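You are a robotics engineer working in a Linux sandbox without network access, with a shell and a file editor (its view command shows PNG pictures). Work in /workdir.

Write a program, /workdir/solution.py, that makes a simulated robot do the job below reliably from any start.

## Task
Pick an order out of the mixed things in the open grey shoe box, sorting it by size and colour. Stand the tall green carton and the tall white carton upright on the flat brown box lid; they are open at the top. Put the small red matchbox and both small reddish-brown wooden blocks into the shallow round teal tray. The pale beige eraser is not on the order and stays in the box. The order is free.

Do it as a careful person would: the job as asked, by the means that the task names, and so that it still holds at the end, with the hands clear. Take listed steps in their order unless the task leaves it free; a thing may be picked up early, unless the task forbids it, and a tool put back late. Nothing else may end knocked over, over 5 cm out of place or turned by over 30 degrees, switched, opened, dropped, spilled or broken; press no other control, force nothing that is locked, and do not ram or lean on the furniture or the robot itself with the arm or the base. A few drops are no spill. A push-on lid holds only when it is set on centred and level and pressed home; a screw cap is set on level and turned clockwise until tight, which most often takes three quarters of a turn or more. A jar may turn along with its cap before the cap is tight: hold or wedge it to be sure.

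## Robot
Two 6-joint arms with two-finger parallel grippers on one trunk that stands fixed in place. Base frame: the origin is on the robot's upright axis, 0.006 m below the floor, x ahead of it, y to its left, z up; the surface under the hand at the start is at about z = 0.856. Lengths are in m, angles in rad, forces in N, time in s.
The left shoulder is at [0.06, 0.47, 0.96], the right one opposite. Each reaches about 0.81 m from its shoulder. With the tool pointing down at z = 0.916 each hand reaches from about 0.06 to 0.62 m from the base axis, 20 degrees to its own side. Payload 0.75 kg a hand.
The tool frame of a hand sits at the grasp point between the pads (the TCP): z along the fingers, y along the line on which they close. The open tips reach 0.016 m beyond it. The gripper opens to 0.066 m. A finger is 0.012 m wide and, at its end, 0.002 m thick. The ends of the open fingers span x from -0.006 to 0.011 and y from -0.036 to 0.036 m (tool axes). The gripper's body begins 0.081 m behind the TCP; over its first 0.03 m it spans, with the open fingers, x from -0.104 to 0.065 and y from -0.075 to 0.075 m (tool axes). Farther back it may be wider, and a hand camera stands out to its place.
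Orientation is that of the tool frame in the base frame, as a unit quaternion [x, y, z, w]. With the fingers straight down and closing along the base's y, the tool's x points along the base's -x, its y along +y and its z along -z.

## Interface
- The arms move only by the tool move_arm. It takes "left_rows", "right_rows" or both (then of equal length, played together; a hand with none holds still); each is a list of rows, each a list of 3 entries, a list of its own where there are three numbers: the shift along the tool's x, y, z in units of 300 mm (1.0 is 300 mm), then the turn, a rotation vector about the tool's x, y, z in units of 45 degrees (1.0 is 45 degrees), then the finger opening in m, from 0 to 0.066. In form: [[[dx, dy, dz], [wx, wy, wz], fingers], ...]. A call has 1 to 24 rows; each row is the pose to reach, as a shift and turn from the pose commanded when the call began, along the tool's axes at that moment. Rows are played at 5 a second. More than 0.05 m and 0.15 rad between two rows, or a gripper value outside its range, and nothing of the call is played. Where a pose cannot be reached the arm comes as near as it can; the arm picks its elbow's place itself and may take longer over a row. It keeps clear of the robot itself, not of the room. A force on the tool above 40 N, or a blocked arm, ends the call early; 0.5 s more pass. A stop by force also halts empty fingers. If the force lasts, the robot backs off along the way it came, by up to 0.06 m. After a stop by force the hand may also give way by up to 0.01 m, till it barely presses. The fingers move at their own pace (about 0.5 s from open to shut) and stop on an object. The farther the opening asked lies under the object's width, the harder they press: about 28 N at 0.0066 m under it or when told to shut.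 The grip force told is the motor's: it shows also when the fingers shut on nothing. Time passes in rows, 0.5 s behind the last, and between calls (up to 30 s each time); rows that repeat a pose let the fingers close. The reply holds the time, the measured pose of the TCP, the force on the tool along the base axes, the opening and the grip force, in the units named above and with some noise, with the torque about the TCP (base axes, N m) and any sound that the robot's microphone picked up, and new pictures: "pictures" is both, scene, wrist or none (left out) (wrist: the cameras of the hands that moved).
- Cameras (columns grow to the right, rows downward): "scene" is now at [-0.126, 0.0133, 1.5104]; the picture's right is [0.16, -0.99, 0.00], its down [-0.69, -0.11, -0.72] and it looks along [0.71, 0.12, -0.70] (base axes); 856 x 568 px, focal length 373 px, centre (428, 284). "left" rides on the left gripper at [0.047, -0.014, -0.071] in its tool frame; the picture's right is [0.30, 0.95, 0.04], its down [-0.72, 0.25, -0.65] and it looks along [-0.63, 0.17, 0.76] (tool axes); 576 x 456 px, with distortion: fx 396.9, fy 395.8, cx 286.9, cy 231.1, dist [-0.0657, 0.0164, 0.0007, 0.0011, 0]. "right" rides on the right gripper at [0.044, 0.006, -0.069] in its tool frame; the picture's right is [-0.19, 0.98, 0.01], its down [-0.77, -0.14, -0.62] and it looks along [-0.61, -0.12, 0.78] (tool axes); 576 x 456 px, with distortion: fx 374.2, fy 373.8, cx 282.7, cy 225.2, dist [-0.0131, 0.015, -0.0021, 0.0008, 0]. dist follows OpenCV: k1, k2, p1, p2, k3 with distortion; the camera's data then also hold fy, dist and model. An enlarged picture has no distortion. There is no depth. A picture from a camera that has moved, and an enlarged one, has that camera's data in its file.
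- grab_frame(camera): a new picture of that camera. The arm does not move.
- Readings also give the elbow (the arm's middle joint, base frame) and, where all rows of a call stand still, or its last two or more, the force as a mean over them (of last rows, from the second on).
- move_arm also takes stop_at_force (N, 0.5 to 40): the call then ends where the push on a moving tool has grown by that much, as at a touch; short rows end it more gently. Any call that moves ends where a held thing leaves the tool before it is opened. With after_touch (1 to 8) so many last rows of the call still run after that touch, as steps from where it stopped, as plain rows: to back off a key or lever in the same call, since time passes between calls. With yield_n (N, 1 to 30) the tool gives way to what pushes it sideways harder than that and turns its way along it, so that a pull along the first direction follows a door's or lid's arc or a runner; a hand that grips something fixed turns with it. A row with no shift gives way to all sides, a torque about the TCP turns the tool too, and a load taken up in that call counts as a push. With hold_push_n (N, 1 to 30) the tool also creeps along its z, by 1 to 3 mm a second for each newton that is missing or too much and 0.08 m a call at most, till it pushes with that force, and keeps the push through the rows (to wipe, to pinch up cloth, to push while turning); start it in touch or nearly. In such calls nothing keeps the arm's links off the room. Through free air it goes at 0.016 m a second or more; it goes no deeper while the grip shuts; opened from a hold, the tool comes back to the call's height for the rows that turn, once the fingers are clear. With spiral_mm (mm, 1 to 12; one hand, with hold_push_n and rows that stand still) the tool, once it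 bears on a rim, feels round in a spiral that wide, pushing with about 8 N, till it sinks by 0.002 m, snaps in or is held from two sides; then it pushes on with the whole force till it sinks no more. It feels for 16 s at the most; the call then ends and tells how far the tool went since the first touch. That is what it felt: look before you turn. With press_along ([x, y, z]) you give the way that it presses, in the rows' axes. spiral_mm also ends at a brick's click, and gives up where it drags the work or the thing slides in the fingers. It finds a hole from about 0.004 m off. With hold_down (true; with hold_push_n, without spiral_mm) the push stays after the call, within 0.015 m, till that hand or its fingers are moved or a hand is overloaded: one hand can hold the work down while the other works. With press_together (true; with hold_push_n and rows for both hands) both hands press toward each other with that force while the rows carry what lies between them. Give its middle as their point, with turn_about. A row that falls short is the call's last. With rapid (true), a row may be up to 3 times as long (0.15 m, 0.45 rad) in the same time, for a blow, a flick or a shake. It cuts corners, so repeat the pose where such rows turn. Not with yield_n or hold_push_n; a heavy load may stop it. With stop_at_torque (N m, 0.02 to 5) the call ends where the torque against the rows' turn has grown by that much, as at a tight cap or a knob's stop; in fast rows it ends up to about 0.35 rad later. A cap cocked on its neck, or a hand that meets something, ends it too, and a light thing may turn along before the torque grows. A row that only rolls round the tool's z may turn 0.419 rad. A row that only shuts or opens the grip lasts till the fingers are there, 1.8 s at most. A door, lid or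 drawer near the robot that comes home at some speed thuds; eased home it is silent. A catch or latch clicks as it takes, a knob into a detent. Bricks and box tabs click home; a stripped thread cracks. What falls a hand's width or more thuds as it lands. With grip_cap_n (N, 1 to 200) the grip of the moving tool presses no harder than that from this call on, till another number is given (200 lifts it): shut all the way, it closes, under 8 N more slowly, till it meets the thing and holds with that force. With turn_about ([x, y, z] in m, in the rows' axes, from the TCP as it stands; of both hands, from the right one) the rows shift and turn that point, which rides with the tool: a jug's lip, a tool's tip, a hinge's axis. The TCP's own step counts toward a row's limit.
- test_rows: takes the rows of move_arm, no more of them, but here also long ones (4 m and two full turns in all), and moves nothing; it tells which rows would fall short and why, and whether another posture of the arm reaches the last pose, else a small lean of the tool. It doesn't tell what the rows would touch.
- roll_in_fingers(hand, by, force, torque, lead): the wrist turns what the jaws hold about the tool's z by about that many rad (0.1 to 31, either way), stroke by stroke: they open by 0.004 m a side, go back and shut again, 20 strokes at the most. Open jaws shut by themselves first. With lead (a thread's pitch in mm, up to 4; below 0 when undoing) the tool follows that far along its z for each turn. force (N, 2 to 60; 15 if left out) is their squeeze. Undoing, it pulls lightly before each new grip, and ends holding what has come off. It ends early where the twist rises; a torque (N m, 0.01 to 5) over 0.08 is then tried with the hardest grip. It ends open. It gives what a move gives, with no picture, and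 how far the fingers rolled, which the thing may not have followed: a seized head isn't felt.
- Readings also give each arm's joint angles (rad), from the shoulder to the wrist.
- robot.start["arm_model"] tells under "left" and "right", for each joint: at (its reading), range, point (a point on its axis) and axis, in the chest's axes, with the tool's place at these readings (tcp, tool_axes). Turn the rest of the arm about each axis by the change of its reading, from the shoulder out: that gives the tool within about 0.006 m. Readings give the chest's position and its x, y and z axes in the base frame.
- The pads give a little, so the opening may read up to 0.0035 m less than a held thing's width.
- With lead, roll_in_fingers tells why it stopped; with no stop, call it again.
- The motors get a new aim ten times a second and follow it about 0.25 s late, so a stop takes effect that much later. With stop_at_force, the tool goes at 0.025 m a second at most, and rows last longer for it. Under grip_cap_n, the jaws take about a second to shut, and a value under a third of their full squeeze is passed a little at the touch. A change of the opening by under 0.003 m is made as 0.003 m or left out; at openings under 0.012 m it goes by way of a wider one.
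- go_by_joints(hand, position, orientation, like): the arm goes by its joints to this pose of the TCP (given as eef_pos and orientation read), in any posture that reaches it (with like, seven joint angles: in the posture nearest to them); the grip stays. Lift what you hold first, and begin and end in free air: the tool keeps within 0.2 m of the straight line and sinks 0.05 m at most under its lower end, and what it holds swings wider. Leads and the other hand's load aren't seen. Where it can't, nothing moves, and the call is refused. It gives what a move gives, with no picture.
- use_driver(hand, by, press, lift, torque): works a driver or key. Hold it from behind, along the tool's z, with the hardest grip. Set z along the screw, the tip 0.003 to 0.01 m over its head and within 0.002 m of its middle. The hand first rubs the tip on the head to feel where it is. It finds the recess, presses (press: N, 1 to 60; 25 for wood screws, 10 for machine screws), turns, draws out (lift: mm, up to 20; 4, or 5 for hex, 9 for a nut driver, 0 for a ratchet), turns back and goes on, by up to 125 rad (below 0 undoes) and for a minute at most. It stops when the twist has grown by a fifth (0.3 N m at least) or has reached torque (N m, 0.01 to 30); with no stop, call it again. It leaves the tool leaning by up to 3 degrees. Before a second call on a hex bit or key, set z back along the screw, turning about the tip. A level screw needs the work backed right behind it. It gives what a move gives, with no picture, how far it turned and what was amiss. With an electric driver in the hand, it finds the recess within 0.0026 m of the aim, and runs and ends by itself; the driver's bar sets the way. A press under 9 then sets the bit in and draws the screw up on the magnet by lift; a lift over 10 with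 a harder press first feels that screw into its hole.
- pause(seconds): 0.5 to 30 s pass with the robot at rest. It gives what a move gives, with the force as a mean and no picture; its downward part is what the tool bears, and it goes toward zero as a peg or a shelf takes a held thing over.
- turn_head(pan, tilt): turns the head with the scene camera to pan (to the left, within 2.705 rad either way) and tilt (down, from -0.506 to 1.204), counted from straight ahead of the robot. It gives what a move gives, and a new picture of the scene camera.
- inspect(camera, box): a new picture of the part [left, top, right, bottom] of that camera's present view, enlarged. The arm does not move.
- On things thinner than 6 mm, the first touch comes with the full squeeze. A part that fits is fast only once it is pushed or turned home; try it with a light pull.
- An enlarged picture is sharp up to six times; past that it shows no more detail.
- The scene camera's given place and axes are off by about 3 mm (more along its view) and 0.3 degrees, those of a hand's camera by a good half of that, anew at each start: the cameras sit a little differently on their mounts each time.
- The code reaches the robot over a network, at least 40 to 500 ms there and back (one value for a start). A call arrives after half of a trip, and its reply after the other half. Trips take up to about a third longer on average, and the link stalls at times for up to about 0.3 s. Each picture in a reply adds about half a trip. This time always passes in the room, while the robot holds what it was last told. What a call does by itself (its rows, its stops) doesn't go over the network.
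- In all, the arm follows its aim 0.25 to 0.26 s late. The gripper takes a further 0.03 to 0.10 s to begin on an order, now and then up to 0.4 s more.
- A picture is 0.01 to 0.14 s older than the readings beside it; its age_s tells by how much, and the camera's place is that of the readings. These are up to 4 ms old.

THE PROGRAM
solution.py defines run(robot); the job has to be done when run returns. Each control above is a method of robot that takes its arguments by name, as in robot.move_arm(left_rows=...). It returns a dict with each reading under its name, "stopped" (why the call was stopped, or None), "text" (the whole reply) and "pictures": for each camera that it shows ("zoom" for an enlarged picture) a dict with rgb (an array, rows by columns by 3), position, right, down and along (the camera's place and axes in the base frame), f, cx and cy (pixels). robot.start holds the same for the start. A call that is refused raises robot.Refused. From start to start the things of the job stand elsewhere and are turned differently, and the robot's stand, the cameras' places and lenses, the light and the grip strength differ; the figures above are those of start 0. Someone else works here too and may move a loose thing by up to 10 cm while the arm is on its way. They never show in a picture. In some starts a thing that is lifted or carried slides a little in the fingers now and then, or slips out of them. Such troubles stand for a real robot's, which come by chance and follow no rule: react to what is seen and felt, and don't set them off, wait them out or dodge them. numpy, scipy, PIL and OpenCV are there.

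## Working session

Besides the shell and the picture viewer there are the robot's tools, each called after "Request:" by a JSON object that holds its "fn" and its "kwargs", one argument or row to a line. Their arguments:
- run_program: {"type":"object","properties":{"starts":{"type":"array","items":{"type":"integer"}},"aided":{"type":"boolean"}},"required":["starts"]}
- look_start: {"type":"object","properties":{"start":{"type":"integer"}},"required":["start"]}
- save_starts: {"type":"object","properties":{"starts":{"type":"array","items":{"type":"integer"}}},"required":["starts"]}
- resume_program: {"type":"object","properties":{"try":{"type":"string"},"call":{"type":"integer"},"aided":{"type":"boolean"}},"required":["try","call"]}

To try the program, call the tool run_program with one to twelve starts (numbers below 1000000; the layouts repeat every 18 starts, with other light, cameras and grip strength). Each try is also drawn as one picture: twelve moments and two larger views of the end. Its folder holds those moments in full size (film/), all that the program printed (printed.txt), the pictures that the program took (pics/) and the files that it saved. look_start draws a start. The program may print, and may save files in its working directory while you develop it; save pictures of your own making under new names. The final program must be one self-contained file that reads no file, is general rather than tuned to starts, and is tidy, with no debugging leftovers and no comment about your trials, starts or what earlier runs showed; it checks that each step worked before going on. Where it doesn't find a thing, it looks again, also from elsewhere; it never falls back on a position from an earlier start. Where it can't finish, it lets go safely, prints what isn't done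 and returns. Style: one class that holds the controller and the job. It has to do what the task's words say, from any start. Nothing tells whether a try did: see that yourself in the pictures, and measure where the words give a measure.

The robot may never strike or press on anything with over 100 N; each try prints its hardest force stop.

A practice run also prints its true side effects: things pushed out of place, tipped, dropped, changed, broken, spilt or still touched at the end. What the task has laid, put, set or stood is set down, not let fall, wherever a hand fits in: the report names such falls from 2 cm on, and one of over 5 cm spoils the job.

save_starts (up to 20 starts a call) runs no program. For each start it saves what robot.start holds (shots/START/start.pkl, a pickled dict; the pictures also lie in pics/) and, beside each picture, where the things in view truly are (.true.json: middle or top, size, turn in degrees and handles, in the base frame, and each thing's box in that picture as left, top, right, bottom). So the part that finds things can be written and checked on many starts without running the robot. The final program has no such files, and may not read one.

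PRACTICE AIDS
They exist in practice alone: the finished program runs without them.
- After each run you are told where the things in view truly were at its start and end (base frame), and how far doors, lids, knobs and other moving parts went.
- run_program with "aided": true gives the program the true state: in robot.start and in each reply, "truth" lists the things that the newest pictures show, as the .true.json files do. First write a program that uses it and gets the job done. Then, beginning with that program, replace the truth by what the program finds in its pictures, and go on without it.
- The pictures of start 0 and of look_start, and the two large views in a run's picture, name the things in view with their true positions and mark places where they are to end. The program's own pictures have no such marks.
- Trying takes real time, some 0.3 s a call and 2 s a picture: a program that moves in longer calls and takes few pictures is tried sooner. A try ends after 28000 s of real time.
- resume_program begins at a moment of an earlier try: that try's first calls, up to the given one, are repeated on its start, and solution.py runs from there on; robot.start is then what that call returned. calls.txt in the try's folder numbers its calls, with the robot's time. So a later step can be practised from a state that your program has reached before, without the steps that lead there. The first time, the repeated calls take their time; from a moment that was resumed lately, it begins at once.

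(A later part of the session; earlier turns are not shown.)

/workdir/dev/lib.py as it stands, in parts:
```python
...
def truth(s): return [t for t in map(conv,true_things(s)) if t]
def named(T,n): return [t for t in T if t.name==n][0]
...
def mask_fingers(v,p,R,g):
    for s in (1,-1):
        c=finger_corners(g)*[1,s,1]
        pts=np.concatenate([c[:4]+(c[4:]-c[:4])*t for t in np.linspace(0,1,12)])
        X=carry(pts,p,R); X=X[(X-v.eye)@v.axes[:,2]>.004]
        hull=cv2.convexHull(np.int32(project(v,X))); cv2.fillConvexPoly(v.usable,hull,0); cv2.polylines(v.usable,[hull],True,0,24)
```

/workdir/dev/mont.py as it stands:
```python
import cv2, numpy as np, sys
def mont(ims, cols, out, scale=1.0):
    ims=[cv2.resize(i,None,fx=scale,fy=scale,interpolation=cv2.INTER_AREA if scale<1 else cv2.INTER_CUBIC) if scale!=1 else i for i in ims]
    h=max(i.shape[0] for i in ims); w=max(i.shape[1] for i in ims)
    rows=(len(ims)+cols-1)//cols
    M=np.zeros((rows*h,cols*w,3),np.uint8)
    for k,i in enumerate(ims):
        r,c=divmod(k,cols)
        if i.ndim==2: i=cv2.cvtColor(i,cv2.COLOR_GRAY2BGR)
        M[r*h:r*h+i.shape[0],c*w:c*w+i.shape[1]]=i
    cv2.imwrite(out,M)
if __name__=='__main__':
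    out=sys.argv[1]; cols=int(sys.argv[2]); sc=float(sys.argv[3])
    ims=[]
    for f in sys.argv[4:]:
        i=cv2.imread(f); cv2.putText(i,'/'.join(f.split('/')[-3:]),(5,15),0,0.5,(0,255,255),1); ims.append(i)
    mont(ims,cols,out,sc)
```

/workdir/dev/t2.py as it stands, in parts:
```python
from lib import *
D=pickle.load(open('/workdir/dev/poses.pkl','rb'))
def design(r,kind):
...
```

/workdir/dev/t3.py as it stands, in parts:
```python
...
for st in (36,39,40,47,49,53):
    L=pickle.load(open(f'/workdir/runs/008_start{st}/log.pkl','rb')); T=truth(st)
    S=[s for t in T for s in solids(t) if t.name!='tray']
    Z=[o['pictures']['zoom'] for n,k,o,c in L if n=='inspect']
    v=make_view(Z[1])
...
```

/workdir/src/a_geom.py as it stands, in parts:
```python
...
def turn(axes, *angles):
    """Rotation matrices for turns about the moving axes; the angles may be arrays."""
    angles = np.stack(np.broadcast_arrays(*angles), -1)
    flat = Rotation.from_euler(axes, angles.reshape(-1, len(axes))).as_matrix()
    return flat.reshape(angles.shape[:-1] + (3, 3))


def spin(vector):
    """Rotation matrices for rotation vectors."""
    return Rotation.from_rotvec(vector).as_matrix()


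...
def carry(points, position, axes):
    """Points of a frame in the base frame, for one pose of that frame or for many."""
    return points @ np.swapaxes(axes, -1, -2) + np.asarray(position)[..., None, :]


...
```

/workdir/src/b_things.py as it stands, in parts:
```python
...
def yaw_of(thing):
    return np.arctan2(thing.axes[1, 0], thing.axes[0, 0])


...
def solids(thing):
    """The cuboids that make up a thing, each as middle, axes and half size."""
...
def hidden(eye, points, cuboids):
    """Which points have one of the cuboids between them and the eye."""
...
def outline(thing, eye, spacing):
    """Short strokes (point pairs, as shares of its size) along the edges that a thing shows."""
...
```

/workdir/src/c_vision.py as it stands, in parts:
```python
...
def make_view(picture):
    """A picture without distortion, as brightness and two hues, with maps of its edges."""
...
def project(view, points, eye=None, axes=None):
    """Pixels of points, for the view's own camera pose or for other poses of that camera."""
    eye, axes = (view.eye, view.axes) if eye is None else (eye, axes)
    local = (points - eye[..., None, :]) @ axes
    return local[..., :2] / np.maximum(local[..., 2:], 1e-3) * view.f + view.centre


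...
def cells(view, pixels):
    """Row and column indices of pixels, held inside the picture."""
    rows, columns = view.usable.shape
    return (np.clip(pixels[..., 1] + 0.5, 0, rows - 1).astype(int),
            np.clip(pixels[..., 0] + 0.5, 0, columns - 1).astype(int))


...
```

View /workdir/view/a.png

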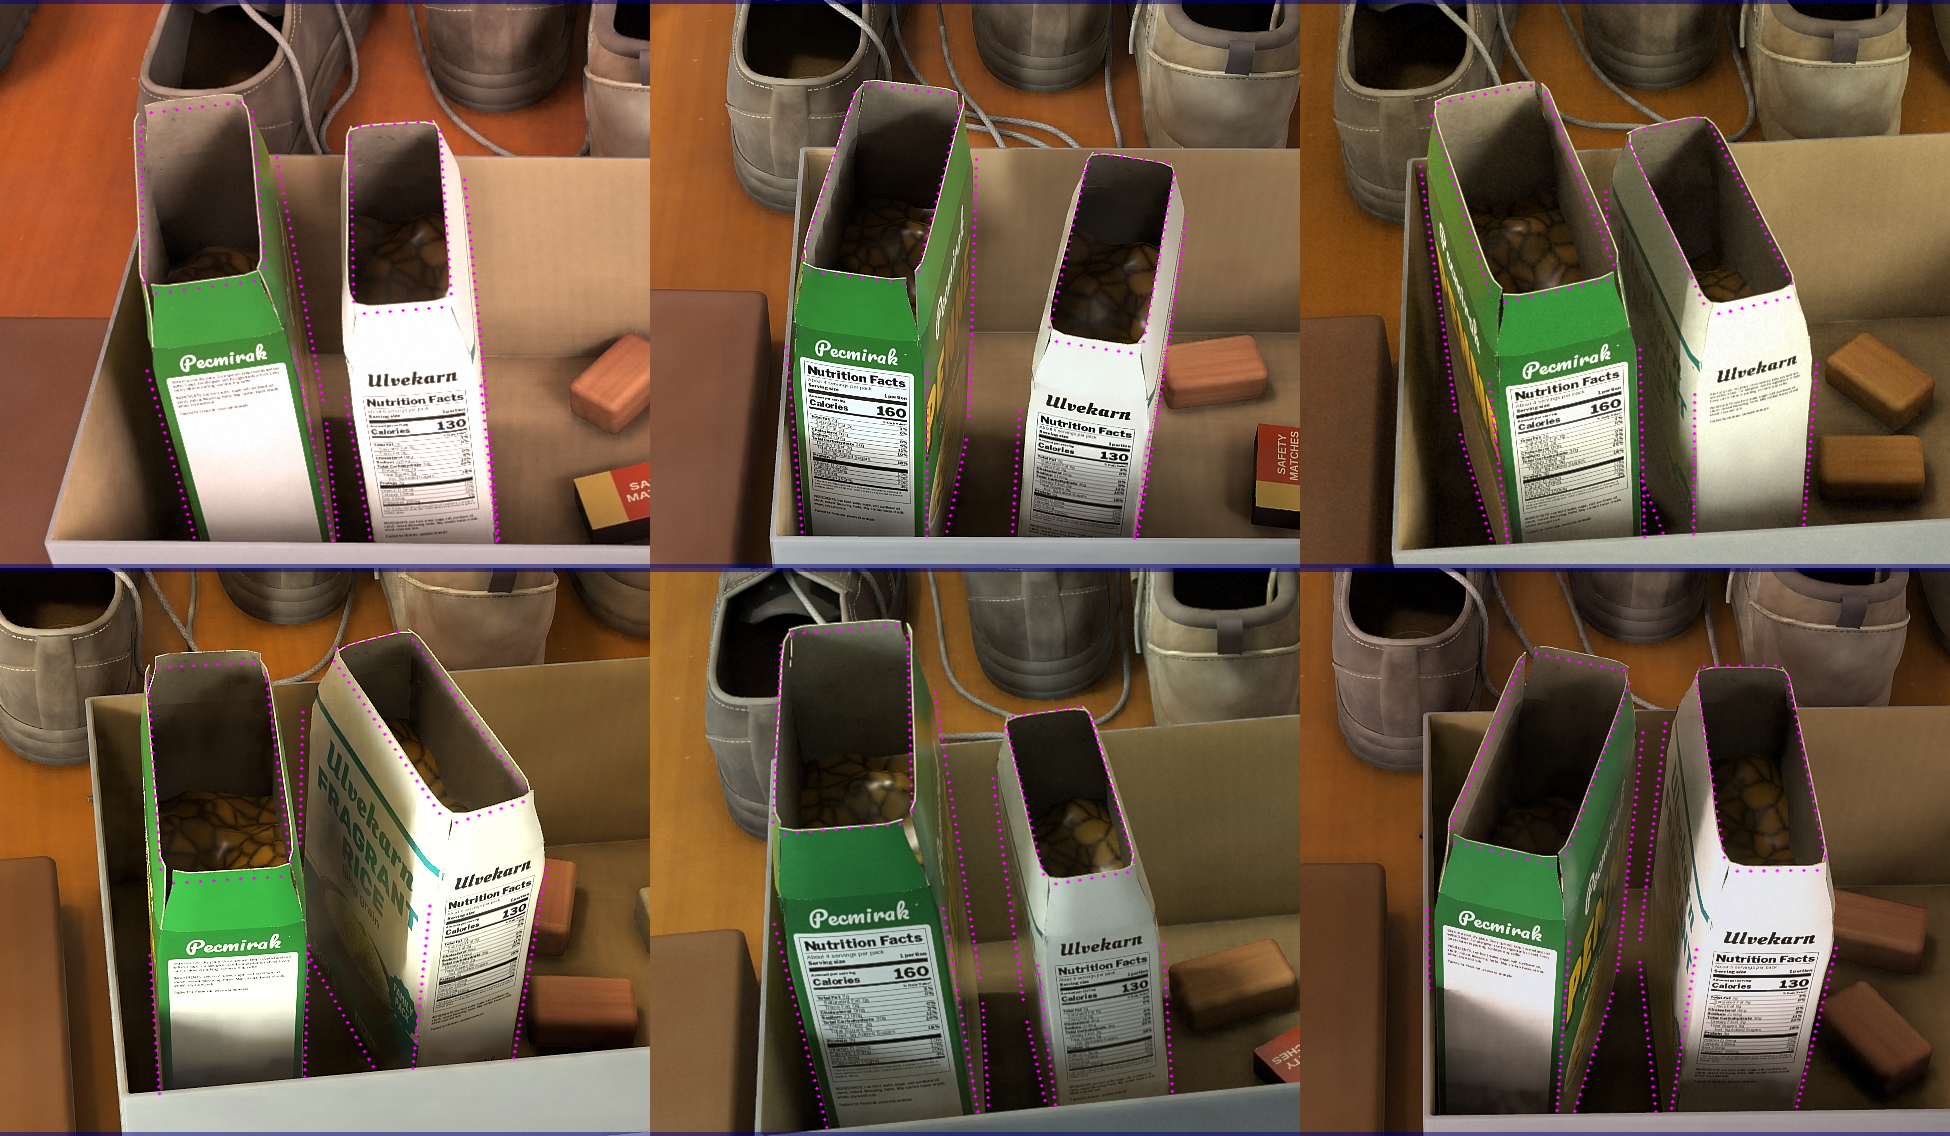

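```bash
cd /workdir && cat > dev/t4.py <<'EOF'
from lib import *
np.set_printoptions(precision=3)
D=pickle.load(open('/workdir/dev/poses.pkl','rb'))
for st in (36,39,40,47,49,53):
    L=pickle.load(open(f'/workdir/runs/008_start{st}/log.pkl','rb')); T=truth(st)
    S=[s for t in T for s in solids(t) if t.name!='tray']
    Z=[o['pictures']['zoom'] for n,k,o,c in L if n=='inspect']
    v=make_view(Z[1])
    box=named(T,'box'); sk=outline(box,v.eye,.01); sk=sk[np.repeat(~hidden(v.eye,carry(sk[::2]*box.size,box.position,box.axes),S),2)]
    A=np.array([.005,.005,.005,.02])
    r=fit(v,lambda z:project(v,carry(sk*box.size,box.position+z[:,:3]*A[:3],turn('Z',yaw_of(box)+z[:,3]*A[3]))),4)
    v=make_view(Z[2]); v.eye-=r.values[:3]*A[:3]; V=[v]
    for r in D[st][:14]:
        v=make_view(r['pic']); mask_fingers(v,r['p'],r['R'],.066); d=r['d']; v.eye=r['p']+d[:3]+spin(d[3:])@(v.eye-r['p']); v.axes=spin(d[3:])@v.axes; V.append(v)
    for n in CARTONS:
        t=named(T,n); info=np.eye(8)*0; b=np.zeros(8)
        A=np.array([.03,.06,.03,.06,.015,.002,.002,.02]); M=np.array([.98,.92,1,1,1,0,0,0])
        for v in V:
            sk=outline(t,v.eye,.005); sk=sk[np.repeat(~hidden(v.eye,carry(sk[::2]*t.size,t.position,t.axes),S),2)]
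            top=(sk[:,2]>.999)[:,None]
            def draw(z):
                z=z*A+M; one=np.ones(len(z))
                f=np.where(top,np.c_[z[:,2],z[:,3],z[:,4]][:,None],np.c_[z[:,0],z[:,1],one][:,None])
                return project(v,carry(sk*f*t.size,t.position+np.c_[z[:,5:7],0*one],turn('Z',yaw_of(t)+z[:,7])))
            r=fit(v,draw,8,tries=500); I=np.linalg.inv(r.covariance); info+=I-np.eye(8); b+=I@r.values
        z=np.linalg.solve(info+np.eye(8),b)*A+M; z[2:4]*=MOUTH[n][:2]
        print(st,n,t.size,z,((1-z[:4])*t.size[[0,1,0,1]]*1000).round(1))
EOF
python3 dev/t4.py
```

```text
36 green carton [0.114 0.053 0.179] [0.997 0.924 0.919 0.798 1.017 0.001 0.001 0.003] [ 0.4  4.   9.3 10.7]
36 white carton [0.118 0.049 0.175] [ 0.976  0.959  0.88   0.712  1.008  0.001  0.    -0.005] [ 2.8  2.  14.2 14.1]
39 green carton [0.114 0.052 0.202] [ 0.969  0.938  0.915  0.816  1.015 -0.     0.001 -0.009] [3.6 3.2 9.7 9.6]
39 white carton [0.117 0.049 0.172] [0.97  0.95  0.878 0.707 1.007 0.    0.001 0.   ] [ 3.5  2.5 14.3 14.3]
40 green carton [0.123 0.057 0.195] [ 0.989  0.931  0.916  0.813  1.014 -0.    -0.     0.012] [ 1.3  3.9 10.3 10.6]
40 white carton [0.118 0.049 0.175] [ 0.997  0.944  0.882  0.72   1.006  0.    -0.     0.002] [ 0.3  2.7 14.  13.7]
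47 green carton [0.127 0.058 0.181] [ 0.989  0.937  0.932  0.811  1.022 -0.     0.001  0.01 ] [ 1.4  3.7  8.6 11. ]
47 white carton [0.119 0.05  0.176] [ 0.983  0.932  0.884  0.711  1.02  -0.001  0.    -0.   ] [ 2.   3.4 13.8 14.5]
49 green carton [0.13  0.06  0.205] [ 0.997  0.918  0.931  0.804  1.015 -0.    -0.001 -0.006] [ 0.4  4.9  9.  11.8]
49 white carton [0.114 0.048 0.169] [ 0.983  0.928  0.882  0.692  1.015 -0.001 -0.     0.005] [ 1.9  3.5 13.4 14.8]
53 green carton [0.117 0.054 0.194] [ 0.971  0.967  0.904  0.789  1.025 -0.001  0.    -0.   ] [ 3.4  1.8 11.2 11.4]
53 white carton [0.124 0.052 0.183] [ 0.971  0.941  0.872  0.71   1.015 -0.001  0.     0.005] [ 3.6  3.1 15.9 15.1]
```

```bash
cd /workdir && cat > dev/t5.py <<'EOF'
from lib import *
np.set_printoptions(precision=2,formatter={'float':lambda x:f'{x:5.2f}'})
def grid(x,y,z): return np.array(list(itertools.product(x,y,z)))
u=np.linspace(-.4,.4,9)
def col(v,t,P,S):
    X=carry(P*t.size,t.position,t.axes); X=X[~hidden(v.eye,X,S)]
    if len(X): at=cells(v,project(v,X)); ok=v.usable[at]>0
    if not len(X) or ok.sum()<5: return np.full(3,np.nan)
    return np.median(np.c_[v.light[at],v.red[at],v.yellow[at]][ok],0)
def row(v,T):
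    S=[s for t in T for s in solids(t) if t.name!='tray']; b=named(T,'box')
    return [col(v,named(T,'tray'),grid(u*.7,u*.7,[.2]),S),col(v,named(T,'lid'),grid(u,u,[1]),S),col(v,b,grid([-.5],u,u+.5),S),col(v,b,grid(u,u,[.04]),S),col(v,b,grid(u,[-.6,-.65],[0]),S),
      col(v,named(T,CARTONS[0]),grid([-.5,.5],u,[.87,.9]),S),col(v,named(T,CARTONS[1]),grid([-.5,.5],u,[.87,.9]),S)]
print('tray lid front floor table green white')
for st in range(18):
    v=make_view(pickle.load(open(f'/workdir/shots/{st}/start.pkl','rb'))['pictures']['scene'])
    print(f'{st:2d}',*row(v,truth(st)))
for st in (36,39,40):
    L=pickle.load(open(f'/workdir/runs/008_start{st}/log.pkl','rb'))
    for n,k,o,c in L:
        if n in('inspect','turn_head'): print(st,*row(make_view(list(o['pictures'].values())[0]),truth(st)))
print('floor | rel: block block matchbox eraser')
D=pickle.load(open('/workdir/dev/poses.pkl','rb'))
for st in D:
    T=truth(st); S=[s for t in T for s in solids(t) if t.name!='tray']
    for r in D[st][10:14]:
        v=make_view(r['pic']); mask_fingers(v,r['p'],r['R'],.066); d=r['d']; v.eye=r['p']+d[:3]+spin(d[3:])@(v.eye-r['p']); v.axes=spin(d[3:])@v.axes
        R=row(v,T); f=R[3]
        print(st,f,*[col(v,t,grid(u,u,[1]),S)-f for t in sorted(T,key=lambda t:t.name) if t.name in('block','matchbox','eraser')],R[4]-f,R[5],R[6])
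EOF
python3 dev/t5.py
```

```text
tray lid front floor table green white
 0 [ 4.53 -1.28  0.17] [ 4.63  0.32  0.38] [ 5.11 -0.06  0.02] [ 4.28  0.17  0.40] [ 4.33  0.49  0.64] [ 4.56 -0.65  0.64] [ 5.46 -0.06  0.02]
 1 [ 4.76 -0.92  0.13] [ 4.74  0.42  0.32] [ 5.35  0.06 -0.03] [ 4.58  0.25  0.26] [ 4.58  0.58  0.52] [ 4.47 -0.61  0.61] [ 5.57  0.00  0.00]
 2 [ 4.65 -0.98  0.19] [ 4.45  0.31  0.39] [ 5.22 -0.01  0.06] [ 4.19  0.16  0.41] [  nan   nan   nan] [ 4.67 -0.66  0.64] [ 5.56  0.00  0.00]
 3 [ 4.60 -0.89  0.01] [ 4.64  0.35  0.27] [ 5.18 -0.00 -0.06] [ 4.49  0.22  0.29] [ 4.26  0.53  0.62] [ 4.71 -0.62  0.52] [ 5.52  0.01 -0.01]
 4 [ 4.53 -0.88  0.11] [ 4.58  0.34  0.41] [ 5.05  0.00  0.05] [ 4.40  0.21  0.41] [ 3.94  0.14  0.42] [ 4.39 -0.75  0.68] [ 5.47  0.02  0.09]
 5 [ 4.60 -0.87  0.03] [ 4.68  0.28  0.27] [ 5.33 -0.06 -0.10] [ 4.37  0.15  0.22] [ 4.50  0.38  0.50] [ 4.86 -0.71  0.44] [ 5.54 -0.04 -0.01]
 6 [ 4.60 -1.00  0.08] [ 4.53  0.36  0.32] [ 5.19 -0.02 -0.01] [ 4.35  0.25  0.37] [  nan   nan   nan] [ 4.88 -0.37  0.37] [ 5.42 -0.00  0.01]
 7 [ 4.68 -1.10  0.01] [ 4.82  0.37  0.32] [ 5.24 -0.01 -0.01] [ 4.64  0.23  0.37] [ 4.48  0.54  0.81] [ 4.62 -0.67  0.65] [ 5.53  0.00  0.00]
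 8 [ 4.61 -1.26  0.06] [ 4.67  0.42  0.31] [ 5.03 -0.01 -0.04] [ 4.41  0.29  0.38] [ 4.36  0.56  1.03] [ 4.61 -0.78  0.70] [ 5.54 -0.00  0.00]
 9 [ 4.87 -1.08  0.03] [ 4.69  0.36  0.27] [ 5.22 -0.04 -0.02] [ 4.47  0.22  0.32] [ 4.86  0.19  0.26] [ 4.58 -0.76  0.74] [ 5.55 -0.00  0.00]
10 [ 4.36 -0.94  0.03] [ 4.55  0.37  0.28] [ 5.13  0.03 -0.03] [ 4.25  0.25  0.30] [ 4.41  0.49  0.54] [ 4.57 -0.54  0.57] [ 5.40  0.01 -0.00]
11 [ 4.51 -1.04  0.07] [ 4.61  0.40  0.27] [ 5.01  0.01 -0.02] [ 4.47  0.26  0.32] [  nan   nan   nan] [ 4.51 -0.61  0.66] [ 5.31  0.03  0.02]
12 [ 4.61 -1.50  0.18] [ 4.78  0.43  0.47] [ 5.49  0.00  0.03] [ 4.41  0.25  0.51] [ 4.53  0.59  0.93] [ 4.91 -0.57  0.63] [ 5.55  0.01  0.01]
13 [ 4.55 -0.88  0.14] [ 4.66  0.31  0.34] [ 5.09 -0.04  0.01] [ 4.29  0.14  0.25] [ 4.29  0.41  0.62] [ 4.08 -0.64  0.58] [ 5.47 -0.01  0.05]
14 [ 4.55 -0.94  0.14] [ 4.62  0.37  0.43] [ 5.16 -0.01 -0.01] [ 4.50  0.22  0.46] [ 4.28  0.54  0.74] [ 4.63 -0.75  0.61] [ 5.54 -0.01  0.00]
15 [ 4.56 -1.40  0.12] [ 4.53  0.33  0.41] [ 5.14 -0.07  0.01] [ 4.38  0.19  0.44] [ 4.43  0.54  0.77] [ 4.31 -0.67  0.64] [ 5.50 -0.03  0.02]
16 [ 4.59 -1.34  0.12] [ 4.57  0.40  0.39] [ 5.10 -0.07  0.05] [ 4.35  0.27  0.47] [ 4.31  0.52  1.13] [ 4.53 -0.66  0.69] [ 5.46 -0.04  0.08]
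17 [ 4.68 -0.90  0.18] [ 4.47  0.39  0.35] [ 5.04  0.01  0.08] [ 4.46  0.22  0.39] [  nan   nan   nan] [ 4.58 -0.46  0.61] [ 5.47 -0.01  0.06]
36 [ 4.77 -1.12  0.13] [ 4.75  0.46  0.27] [ 5.30  0.08  0.01] [ 4.66  0.32  0.31] [ 4.65  0.67  0.64] [ 4.73 -0.58  0.75] [ 5.56  0.00  0.00]
36 [ 4.77 -1.11  0.13] [ 4.73  0.46  0.27] [ 5.29  0.08  0.01] [ 4.69  0.32  0.31] [ 4.65  0.67  0.65] [ 4.71 -0.60  0.76] [ 5.56  0.00  0.00]
36 [  nan   nan   nan] [ 4.64  0.47  0.27] [ 5.29  0.08  0.01] [ 4.65  0.31  0.32] [ 4.64  0.67  0.64] [ 4.71 -0.65  0.79] [ 5.57 -0.00 -0.00]
36 [  nan   nan   nan] [ 4.52  0.48  0.27] [  nan   nan   nan] [ 4.62  0.31  0.31] [  nan   nan   nan] [ 4.62 -0.68  0.81] [ 5.57 -0.00 -0.00]
39 [ 4.42 -1.26  0.04] [ 4.76  0.37  0.28] [ 5.03 -0.02  0.00] [ 4.56  0.24  0.34] [ 4.37  0.51  0.74] [ 4.40 -0.81  0.84] [ 5.46 -0.02  0.03]
39 [ 4.43 -1.26  0.04] [ 4.76  0.37  0.28] [ 5.04 -0.02 -0.00] [ 4.51  0.24  0.34] [ 4.38  0.50  0.76] [ 4.38 -0.83  0.85] [ 5.48 -0.02  0.03]
39 [ 4.43 -1.25  0.04] [ 4.60  0.39  0.28] [ 5.02 -0.02  0.00] [ 4.54  0.24  0.34] [ 4.40  0.51  0.77] [ 4.38 -0.86  0.87] [ 5.50 -0.02  0.03]
39 [  nan   nan   nan] [ 4.58  0.40  0.28] [ 5.07 -0.03 -0.00] [ 4.51  0.24  0.33] [  nan   nan   nan] [ 4.39 -0.86  0.88] [ 5.51 -0.02  0.03]
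40 [ 4.74 -1.15  0.09] [ 4.50  0.37  0.41] [ 5.14 -0.01  0.07] [ 4.29  0.23  0.44] [ 4.16  0.26  0.45] [ 4.48 -0.73  0.79] [ 5.52  0.00  0.05]
40 [ 4.74 -1.15  0.09] [ 4.49  0.38  0.41] [ 5.12 -0.01  0.07] [ 4.21  0.23  0.44] [ 4.13  0.36  0.67] [ 4.46 -0.80  0.83] [ 5.54  0.00  0.04]
40 [ 4.74 -1.12  0.10] [ 4.37  0.37  0.42] [ 5.11 -0.01  0.07] [ 4.31  0.22  0.45] [ 4.17  0.40  1.09] [ 4.46 -0.83  0.85] [ 5.54 -0.00  0.05]
40 [  nan   nan   nan] [ 4.31  0.38  0.42] [ 5.17 -0.01  0.07] [ 4.29  0.22  0.43] [  nan   nan   nan] [ 4.46 -0.84  0.85] [ 5.54 -0.00  0.05]
floor | rel: block block matchbox eraser
36 [ 4.70  0.22  0.36] [ 0.31  0.15  0.07] [-0.29  0.23  0.12] [ 0.24 -0.07 -0.09] [ 0.09  0.34  0.00] [  nan   nan   nan] [  nan   nan   nan] [  nan   nan   nan]
36 [ 4.60  0.21  0.36] [ 0.29  0.17  0.07] [-0.32  0.22  0.11] [ 0.27 -0.07 -0.10] [ 0.04  0.34  0.19] [  nan   nan   nan] [  nan   nan   nan] [ 5.48 -0.06  0.02]
36 [ 4.66  0.22  0.36] [ 0.26  0.16  0.07] [-0.34  0.22  0.11] [ 0.26 -0.07 -0.09] [ 0.01  0.36  0.14] [  nan   nan   nan] [  nan   nan   nan] [  nan   nan   nan]
36 [ 4.56  0.22  0.37] [ 0.27  0.17  0.06] [-0.35  0.23  0.12] [ 0.27 -0.07 -0.10] [ 0.02  0.33  0.13] [  nan   nan   nan] [ 4.32  0.12  0.31] [  nan   nan   nan]
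39 [ 4.78  0.21  0.36] [ 0.22  0.20  0.04] [-0.12  0.24  0.04] [ 0.36 -0.12 -0.03] [-0.07  0.40 -0.04] [  nan   nan   nan] [  nan   nan   nan] [  nan   nan   nan]
39 [ 4.79  0.22  0.38] [  nan   nan   nan] [-0.17  0.25  0.05] [ 0.37 -0.13 -0.05] [-0.15  0.43 -0.00] [  nan   nan   nan] [  nan   nan   nan] [ 5.26  0.09  0.21]
39 [ 4.77  0.21  0.37] [ 0.26  0.19  0.02] [-0.40  0.25  0.10] [ 0.33 -0.12 -0.02] [-0.20  0.47  0.10] [  nan   nan   nan] [  nan   nan   nan] [  nan   nan   nan]
39 [ 4.73  0.22  0.37] [  nan   nan   nan] [-0.15  0.25  0.05] [ 0.25 -0.12 -0.02] [-0.22  0.51  0.10] [  nan   nan   nan] [  nan   nan   nan] [  nan   nan   nan]
40 [ 4.30  0.28  0.28] [ 0.42  0.16  0.14] [ 0.24  0.17  0.15] [ 0.60 -0.09 -0.05] [  nan   nan   nan] [  nan   nan   nan] [ 4.74 -0.40  0.54] [ 5.56  0.00  0.00]
40 [ 4.45  0.30  0.29] [ 0.32  0.14  0.13] [ 0.15  0.16  0.17] [ 0.46 -0.11 -0.05] [-0.08  0.42 -0.05] [  nan   nan   nan] [ 5.09 -0.04  0.26] [ 5.05  0.07  0.05]
40 [ 4.46  0.29  0.28] [ 0.31  0.15  0.14] [ 0.14  0.17  0.17] [ 0.42 -0.10 -0.05] [-0.02  0.35 -0.11] [ 0.29 -0.24 -0.17] [  nan   nan   nan] [  nan   nan   nan]
40 [ 4.48  0.29  0.28] [ 0.30  0.14  0.14] [ 0.15  0.16  0.16] [ 0.44 -0.11 -0.05] [ 0.01  0.40 -0.07] [  nan   nan   nan] [ 4.81 -0.43  0.63] [ 5.57  0.00  0.00]
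47 [ 4.36  0.28  0.60] [ 0.11  0.18 -0.07] [ 0.01  0.18 -0.07] [ 0.41 -0.11 -0.16] [ 0.15  0.30 -0.06] [ 0.60 -0.15 -0.28] [  nan   nan   nan] [ 5.49  0.03  0.09]
47 [ 4.31  0.28  0.60] [ 0.14  0.19 -0.06] [ 0.05  0.18 -0.07] [ 0.45 -0.10 -0.15] [ 0.18  0.33 -0.06] [  nan   nan   nan] [ 5.35 -0.05  0.18] [ 5.38  0.03  0.10]
47 [ 4.27  0.29  0.61] [ 0.11  0.18 -0.07] [ 0.02  0.17 -0.07] [ 0.46 -0.12 -0.16] [ 0.10  0.37 -0.01] [  nan   nan   nan] [  nan   nan   nan] [ 5.40  0.03  0.11]
47 [ 4.31  0.29  0.61] [ 0.06  0.18 -0.08] [ 0.03  0.18 -0.07] [ 0.40 -0.11 -0.16] [ 0.12  0.31 -0.05] [-0.27 -0.21 -0.12] [  nan   nan   nan] [ 3.99  0.13  0.47]
49 [ 4.59  0.20  0.47] [ 0.02  0.17  0.04] [ 0.25  0.15  0.03] [ 0.57 -0.10 -0.16] [ 0.39  0.28 -0.16] [  nan   nan   nan] [ 4.45 -0.59  0.60] [ 5.16 -0.03  0.11]
49 [ 4.81  0.19  0.46] [-0.13  0.18  0.04] [ 0.19  0.15  0.02] [ 0.39 -0.10 -0.16] [ 0.45  0.10 -0.26] [-0.57  0.21  0.29] [  nan   nan   nan] [  nan   nan   nan]
49 [ 4.76  0.20  0.47] [-0.13  0.17  0.03] [ 0.16  0.16  0.03] [ 0.38 -0.10 -0.17] [ 0.21  0.25 -0.20] [  nan   nan   nan] [ 4.62 -0.17  0.44] [ 5.25 -0.01  0.14]
49 [ 4.83  0.20  0.46] [-0.12  0.18  0.04] [ 0.17  0.15  0.03] [ 0.40 -0.10 -0.17] [ 0.18  0.26 -0.18] [-0.50  0.22  0.28] [  nan   nan   nan] [ 5.34 -0.02  0.13]
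53 [ 4.32  0.26  0.47] [ 0.24  0.19 -0.07] [ 0.10  0.19 -0.07] [ 0.48 -0.05 -0.22] [  nan   nan   nan] [  nan   nan   nan] [ 5.54  0.00  0.00]
53 [ 4.30  0.26  0.47] [ 0.22  0.19 -0.07] [ 0.04  0.21 -0.04] [ 0.48 -0.05 -0.22] [  nan   nan   nan] [  nan   nan   nan] [ 5.52 -0.00  0.00]
53 [ 4.30  0.26  0.48] [ 0.17  0.19 -0.08] [-0.06  0.22 -0.03] [ 0.44 -0.05 -0.23] [  nan   nan   nan] [  nan   nan   nan] [ 5.53 -0.02 -0.01]
53 [ 4.20  0.26  0.48] [ 0.23  0.15 -0.08] [ 0.10  0.19 -0.08] [ 0.47 -0.06 -0.24] [  nan   nan   nan] [  nan   nan   nan] [ 4.19  0.20  0.33]
```

```bash
cd /workdir
cat > dev/t6.py <<'EOF'
from lib import *
ims=[]
for st in (36,39,47,53):
    L=pickle.load(open(f'/workdir/runs/008_start{st}/log.pkl','rb'))
    ims+=[o['pictures']['scene']['rgb'][...,::-1] for n,k,o,c in L if n=='turn_head']
mont(ims,2,'/workdir/view/a.png',1)
for o in true_things(17): print(o)
EOF
python3 dev/t6.py; ls runs; cat dev/mont.py; ls runs/008_start36
```

```text
{'name': 'pasta box', 'centre': [0.347, -0.057, 0.956], 'size': [0.117, 0.054, 0.194], 'yaw': -20.0, 'tilt': 0, 'foot_top_z': [0.858, 1.053], 'box': [382, 183, 430, 305]}
{'name': 'box lid', 'centre': [0.349, 0.164, 0.872], 'size': [0.309, 0.209, 0.036], 'yaw': -92.0, 'tilt': 0, 'foot_top_z': [0.854, 0.89], 'box': [176, 243, 378, 371]}
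{'name': 'fragrant rice box', 'centre': [0.349, -0.139, 0.95], 'size': [0.124, 0.052, 0.183], 'yaw': 178.0, 'tilt': 0, 'foot_top_z': [0.858, 1.042], 'box': [437, 184, 483, 299]}
{'name': 'teal lid', 'top': [0.327, -0.471, 0.858], 'size': [0.143, 0.143], 'yaw': -112.0}
{'name': 'cedar block', 'centre': [0.409, -0.224, 0.869], 'size': [0.05, 0.03, 0.021], 'yaw': 70.0, 'tilt': 0, 'foot_top_z': [0.858, 0.879], 'box': [482, 240, 506, 260]}
{'name': 'cedar block', 'centre': [0.346, -0.211, 0.869], 'size': [0.05, 0.03, 0.021], 'yaw': -150.0, 'tilt': 0, 'foot_top_z': [0.858, 0.879], 'box': [480, 262, 510, 290]}
{'name': 'tub lid', 'centre': [0.327, -0.471, 0.865], 'size': [0.208, 0.208, 0.021], 'yaw': -112.0, 'tilt': 0, 'foot_top_z': [0.854, 0.875], 'box': [580, 223, 695, 313]}
{'name': 'suede eraser', 'centre': [0.383, -0.293, 0.868], 'size': [0.055, 0.028, 0.02], 'yaw': -92.0, 'tilt': 0, 'foot_top_z': [0.858, 0.878], 'box': [515, 246, 548, 265]}
{'name': 'serving spoon', 'centre': [0.529, -0.54, 0.921], 'size': [0.247, 0.053, 0.02], 'yaw': -90.0, 'tilt': 27, 'foot_top_z': [0.859, 0.983], 'handles': [[0.528, -0.508, 0.907]], 'box': [633, 140, 694, 166]}
{'name': 'shoe box', 'centre': [0.342, -0.171, 0.915], 'size': [0.321, 0.221, 0.121], 'yaw': -92.0, 'tilt': 0, 'foot_top_z': [0.854, 0.975], 'box': [375, 187, 598, 348]}
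{'name': 'drinking glass', 'centre': [0.614, -0.448, 0.91], 'size': [0.068, 0.066, 0.088], 'yaw': -92.0, 'tilt': 180, 'foot_top_z': [0.865, 0.954], 'box': [551, 130, 589, 176]}
{'name': 'steel bowl', 'centre': [0.611, -0.569, 0.981], 'size': [0.132, 0.129, 0.064], 'yaw': -92.0, 'tilt': 180, 'foot_top_z': [0.949, 1.013], 'box': [599, 96, 665, 152]}
{'name': 'wooden stirring paddle', 'centre': [0.616, -0.497, 0.92], 'size': [0.026, 0.17, 0.007], 'yaw': -92.0, 'tilt': 38, 'foot_top_z': [0.865, 0.975], 'box': [587, 144, 617, 150]}
{'name': 'lace end', 'centre': [0.624, -0.259, 0.911], 'corners': [[0.671, -0.264, 0.946], [0.594, -0.254, 0.888], [0.593, -0.255, 0.895], [0.668, -0.266, 0.946]], 'top_z': 0.946, 'box': [484, 132, 493, 162]}
{'name': 'shoe tongue', 'centre': [0.65, -0.241, 0.948], 'moves': 'turns', 'axis': [0.12, 0.99, 0.0], 'pivot': [0.665, -0.243, 0.946], 'now': -1.1, 'shut_open': [0.0, 60.0], 'box': [458, 135, 493, 144]}
{'name': 'lace end', 'centre': [0.682, -0.368, 0.911], 'corners': [[0.726, -0.372, 0.946], [0.729, -0.37, 0.946], [0.651, -0.365, 0.888], [0.651, -0.367, 0.899]], 'top_z': 0.946, 'box': [523, 113, 534, 140]}
002_start0
003_start0
004_start19
004_start20
004_start25
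004_start26
005_start19
006_start0
007_start15
008_start36
008_start39
008_start40
008_start47
008_start49
008_start53
import cv2, numpy as np, sys
def mont(ims, cols, out, scale=1.0):
    ims=[cv2.resize(i,None,fx=scale,fy=scale,interpolation=cv2.INTER_AREA if scale<1 else cv2.INTER_CUBIC) if scale!=1 else i for i in ims]
    h=max(i.shape[0] for i in ims); w=max(i.shape[1] for i in ims)
    rows=(len(ims)+cols-1)//cols
    M=np.zeros((rows*h,cols*w,3),np.uint8)
    for k,i in enumerate(ims):
        r,c=divmod(k,cols)
        if i.ndim==2: i=cv2.cvtColor(i,cv2.COLOR_GRAY2BGR)
        M[r*h:r*h+i.shape[0],c*w:c*w+i.shape[1]]=i
    cv2.imwrite(out,M)
if __name__=='__main__':
    out=sys.argv[1]; cols=int(sys.argv[2]); sc=float(sys.argv[3])
    ims=[]
    for f in sys.argv[4:]:
        i=cv2.imread(f); cv2.putText(i,'/'.join(f.split('/')[-3:]),(5,15),0,0.5,(0,255,255),1); ims.append(i)
    mont(ims,cols,out,sc)
calls.txt
film
film.png
log.pkl
pics
printed.txt
solution.py
```

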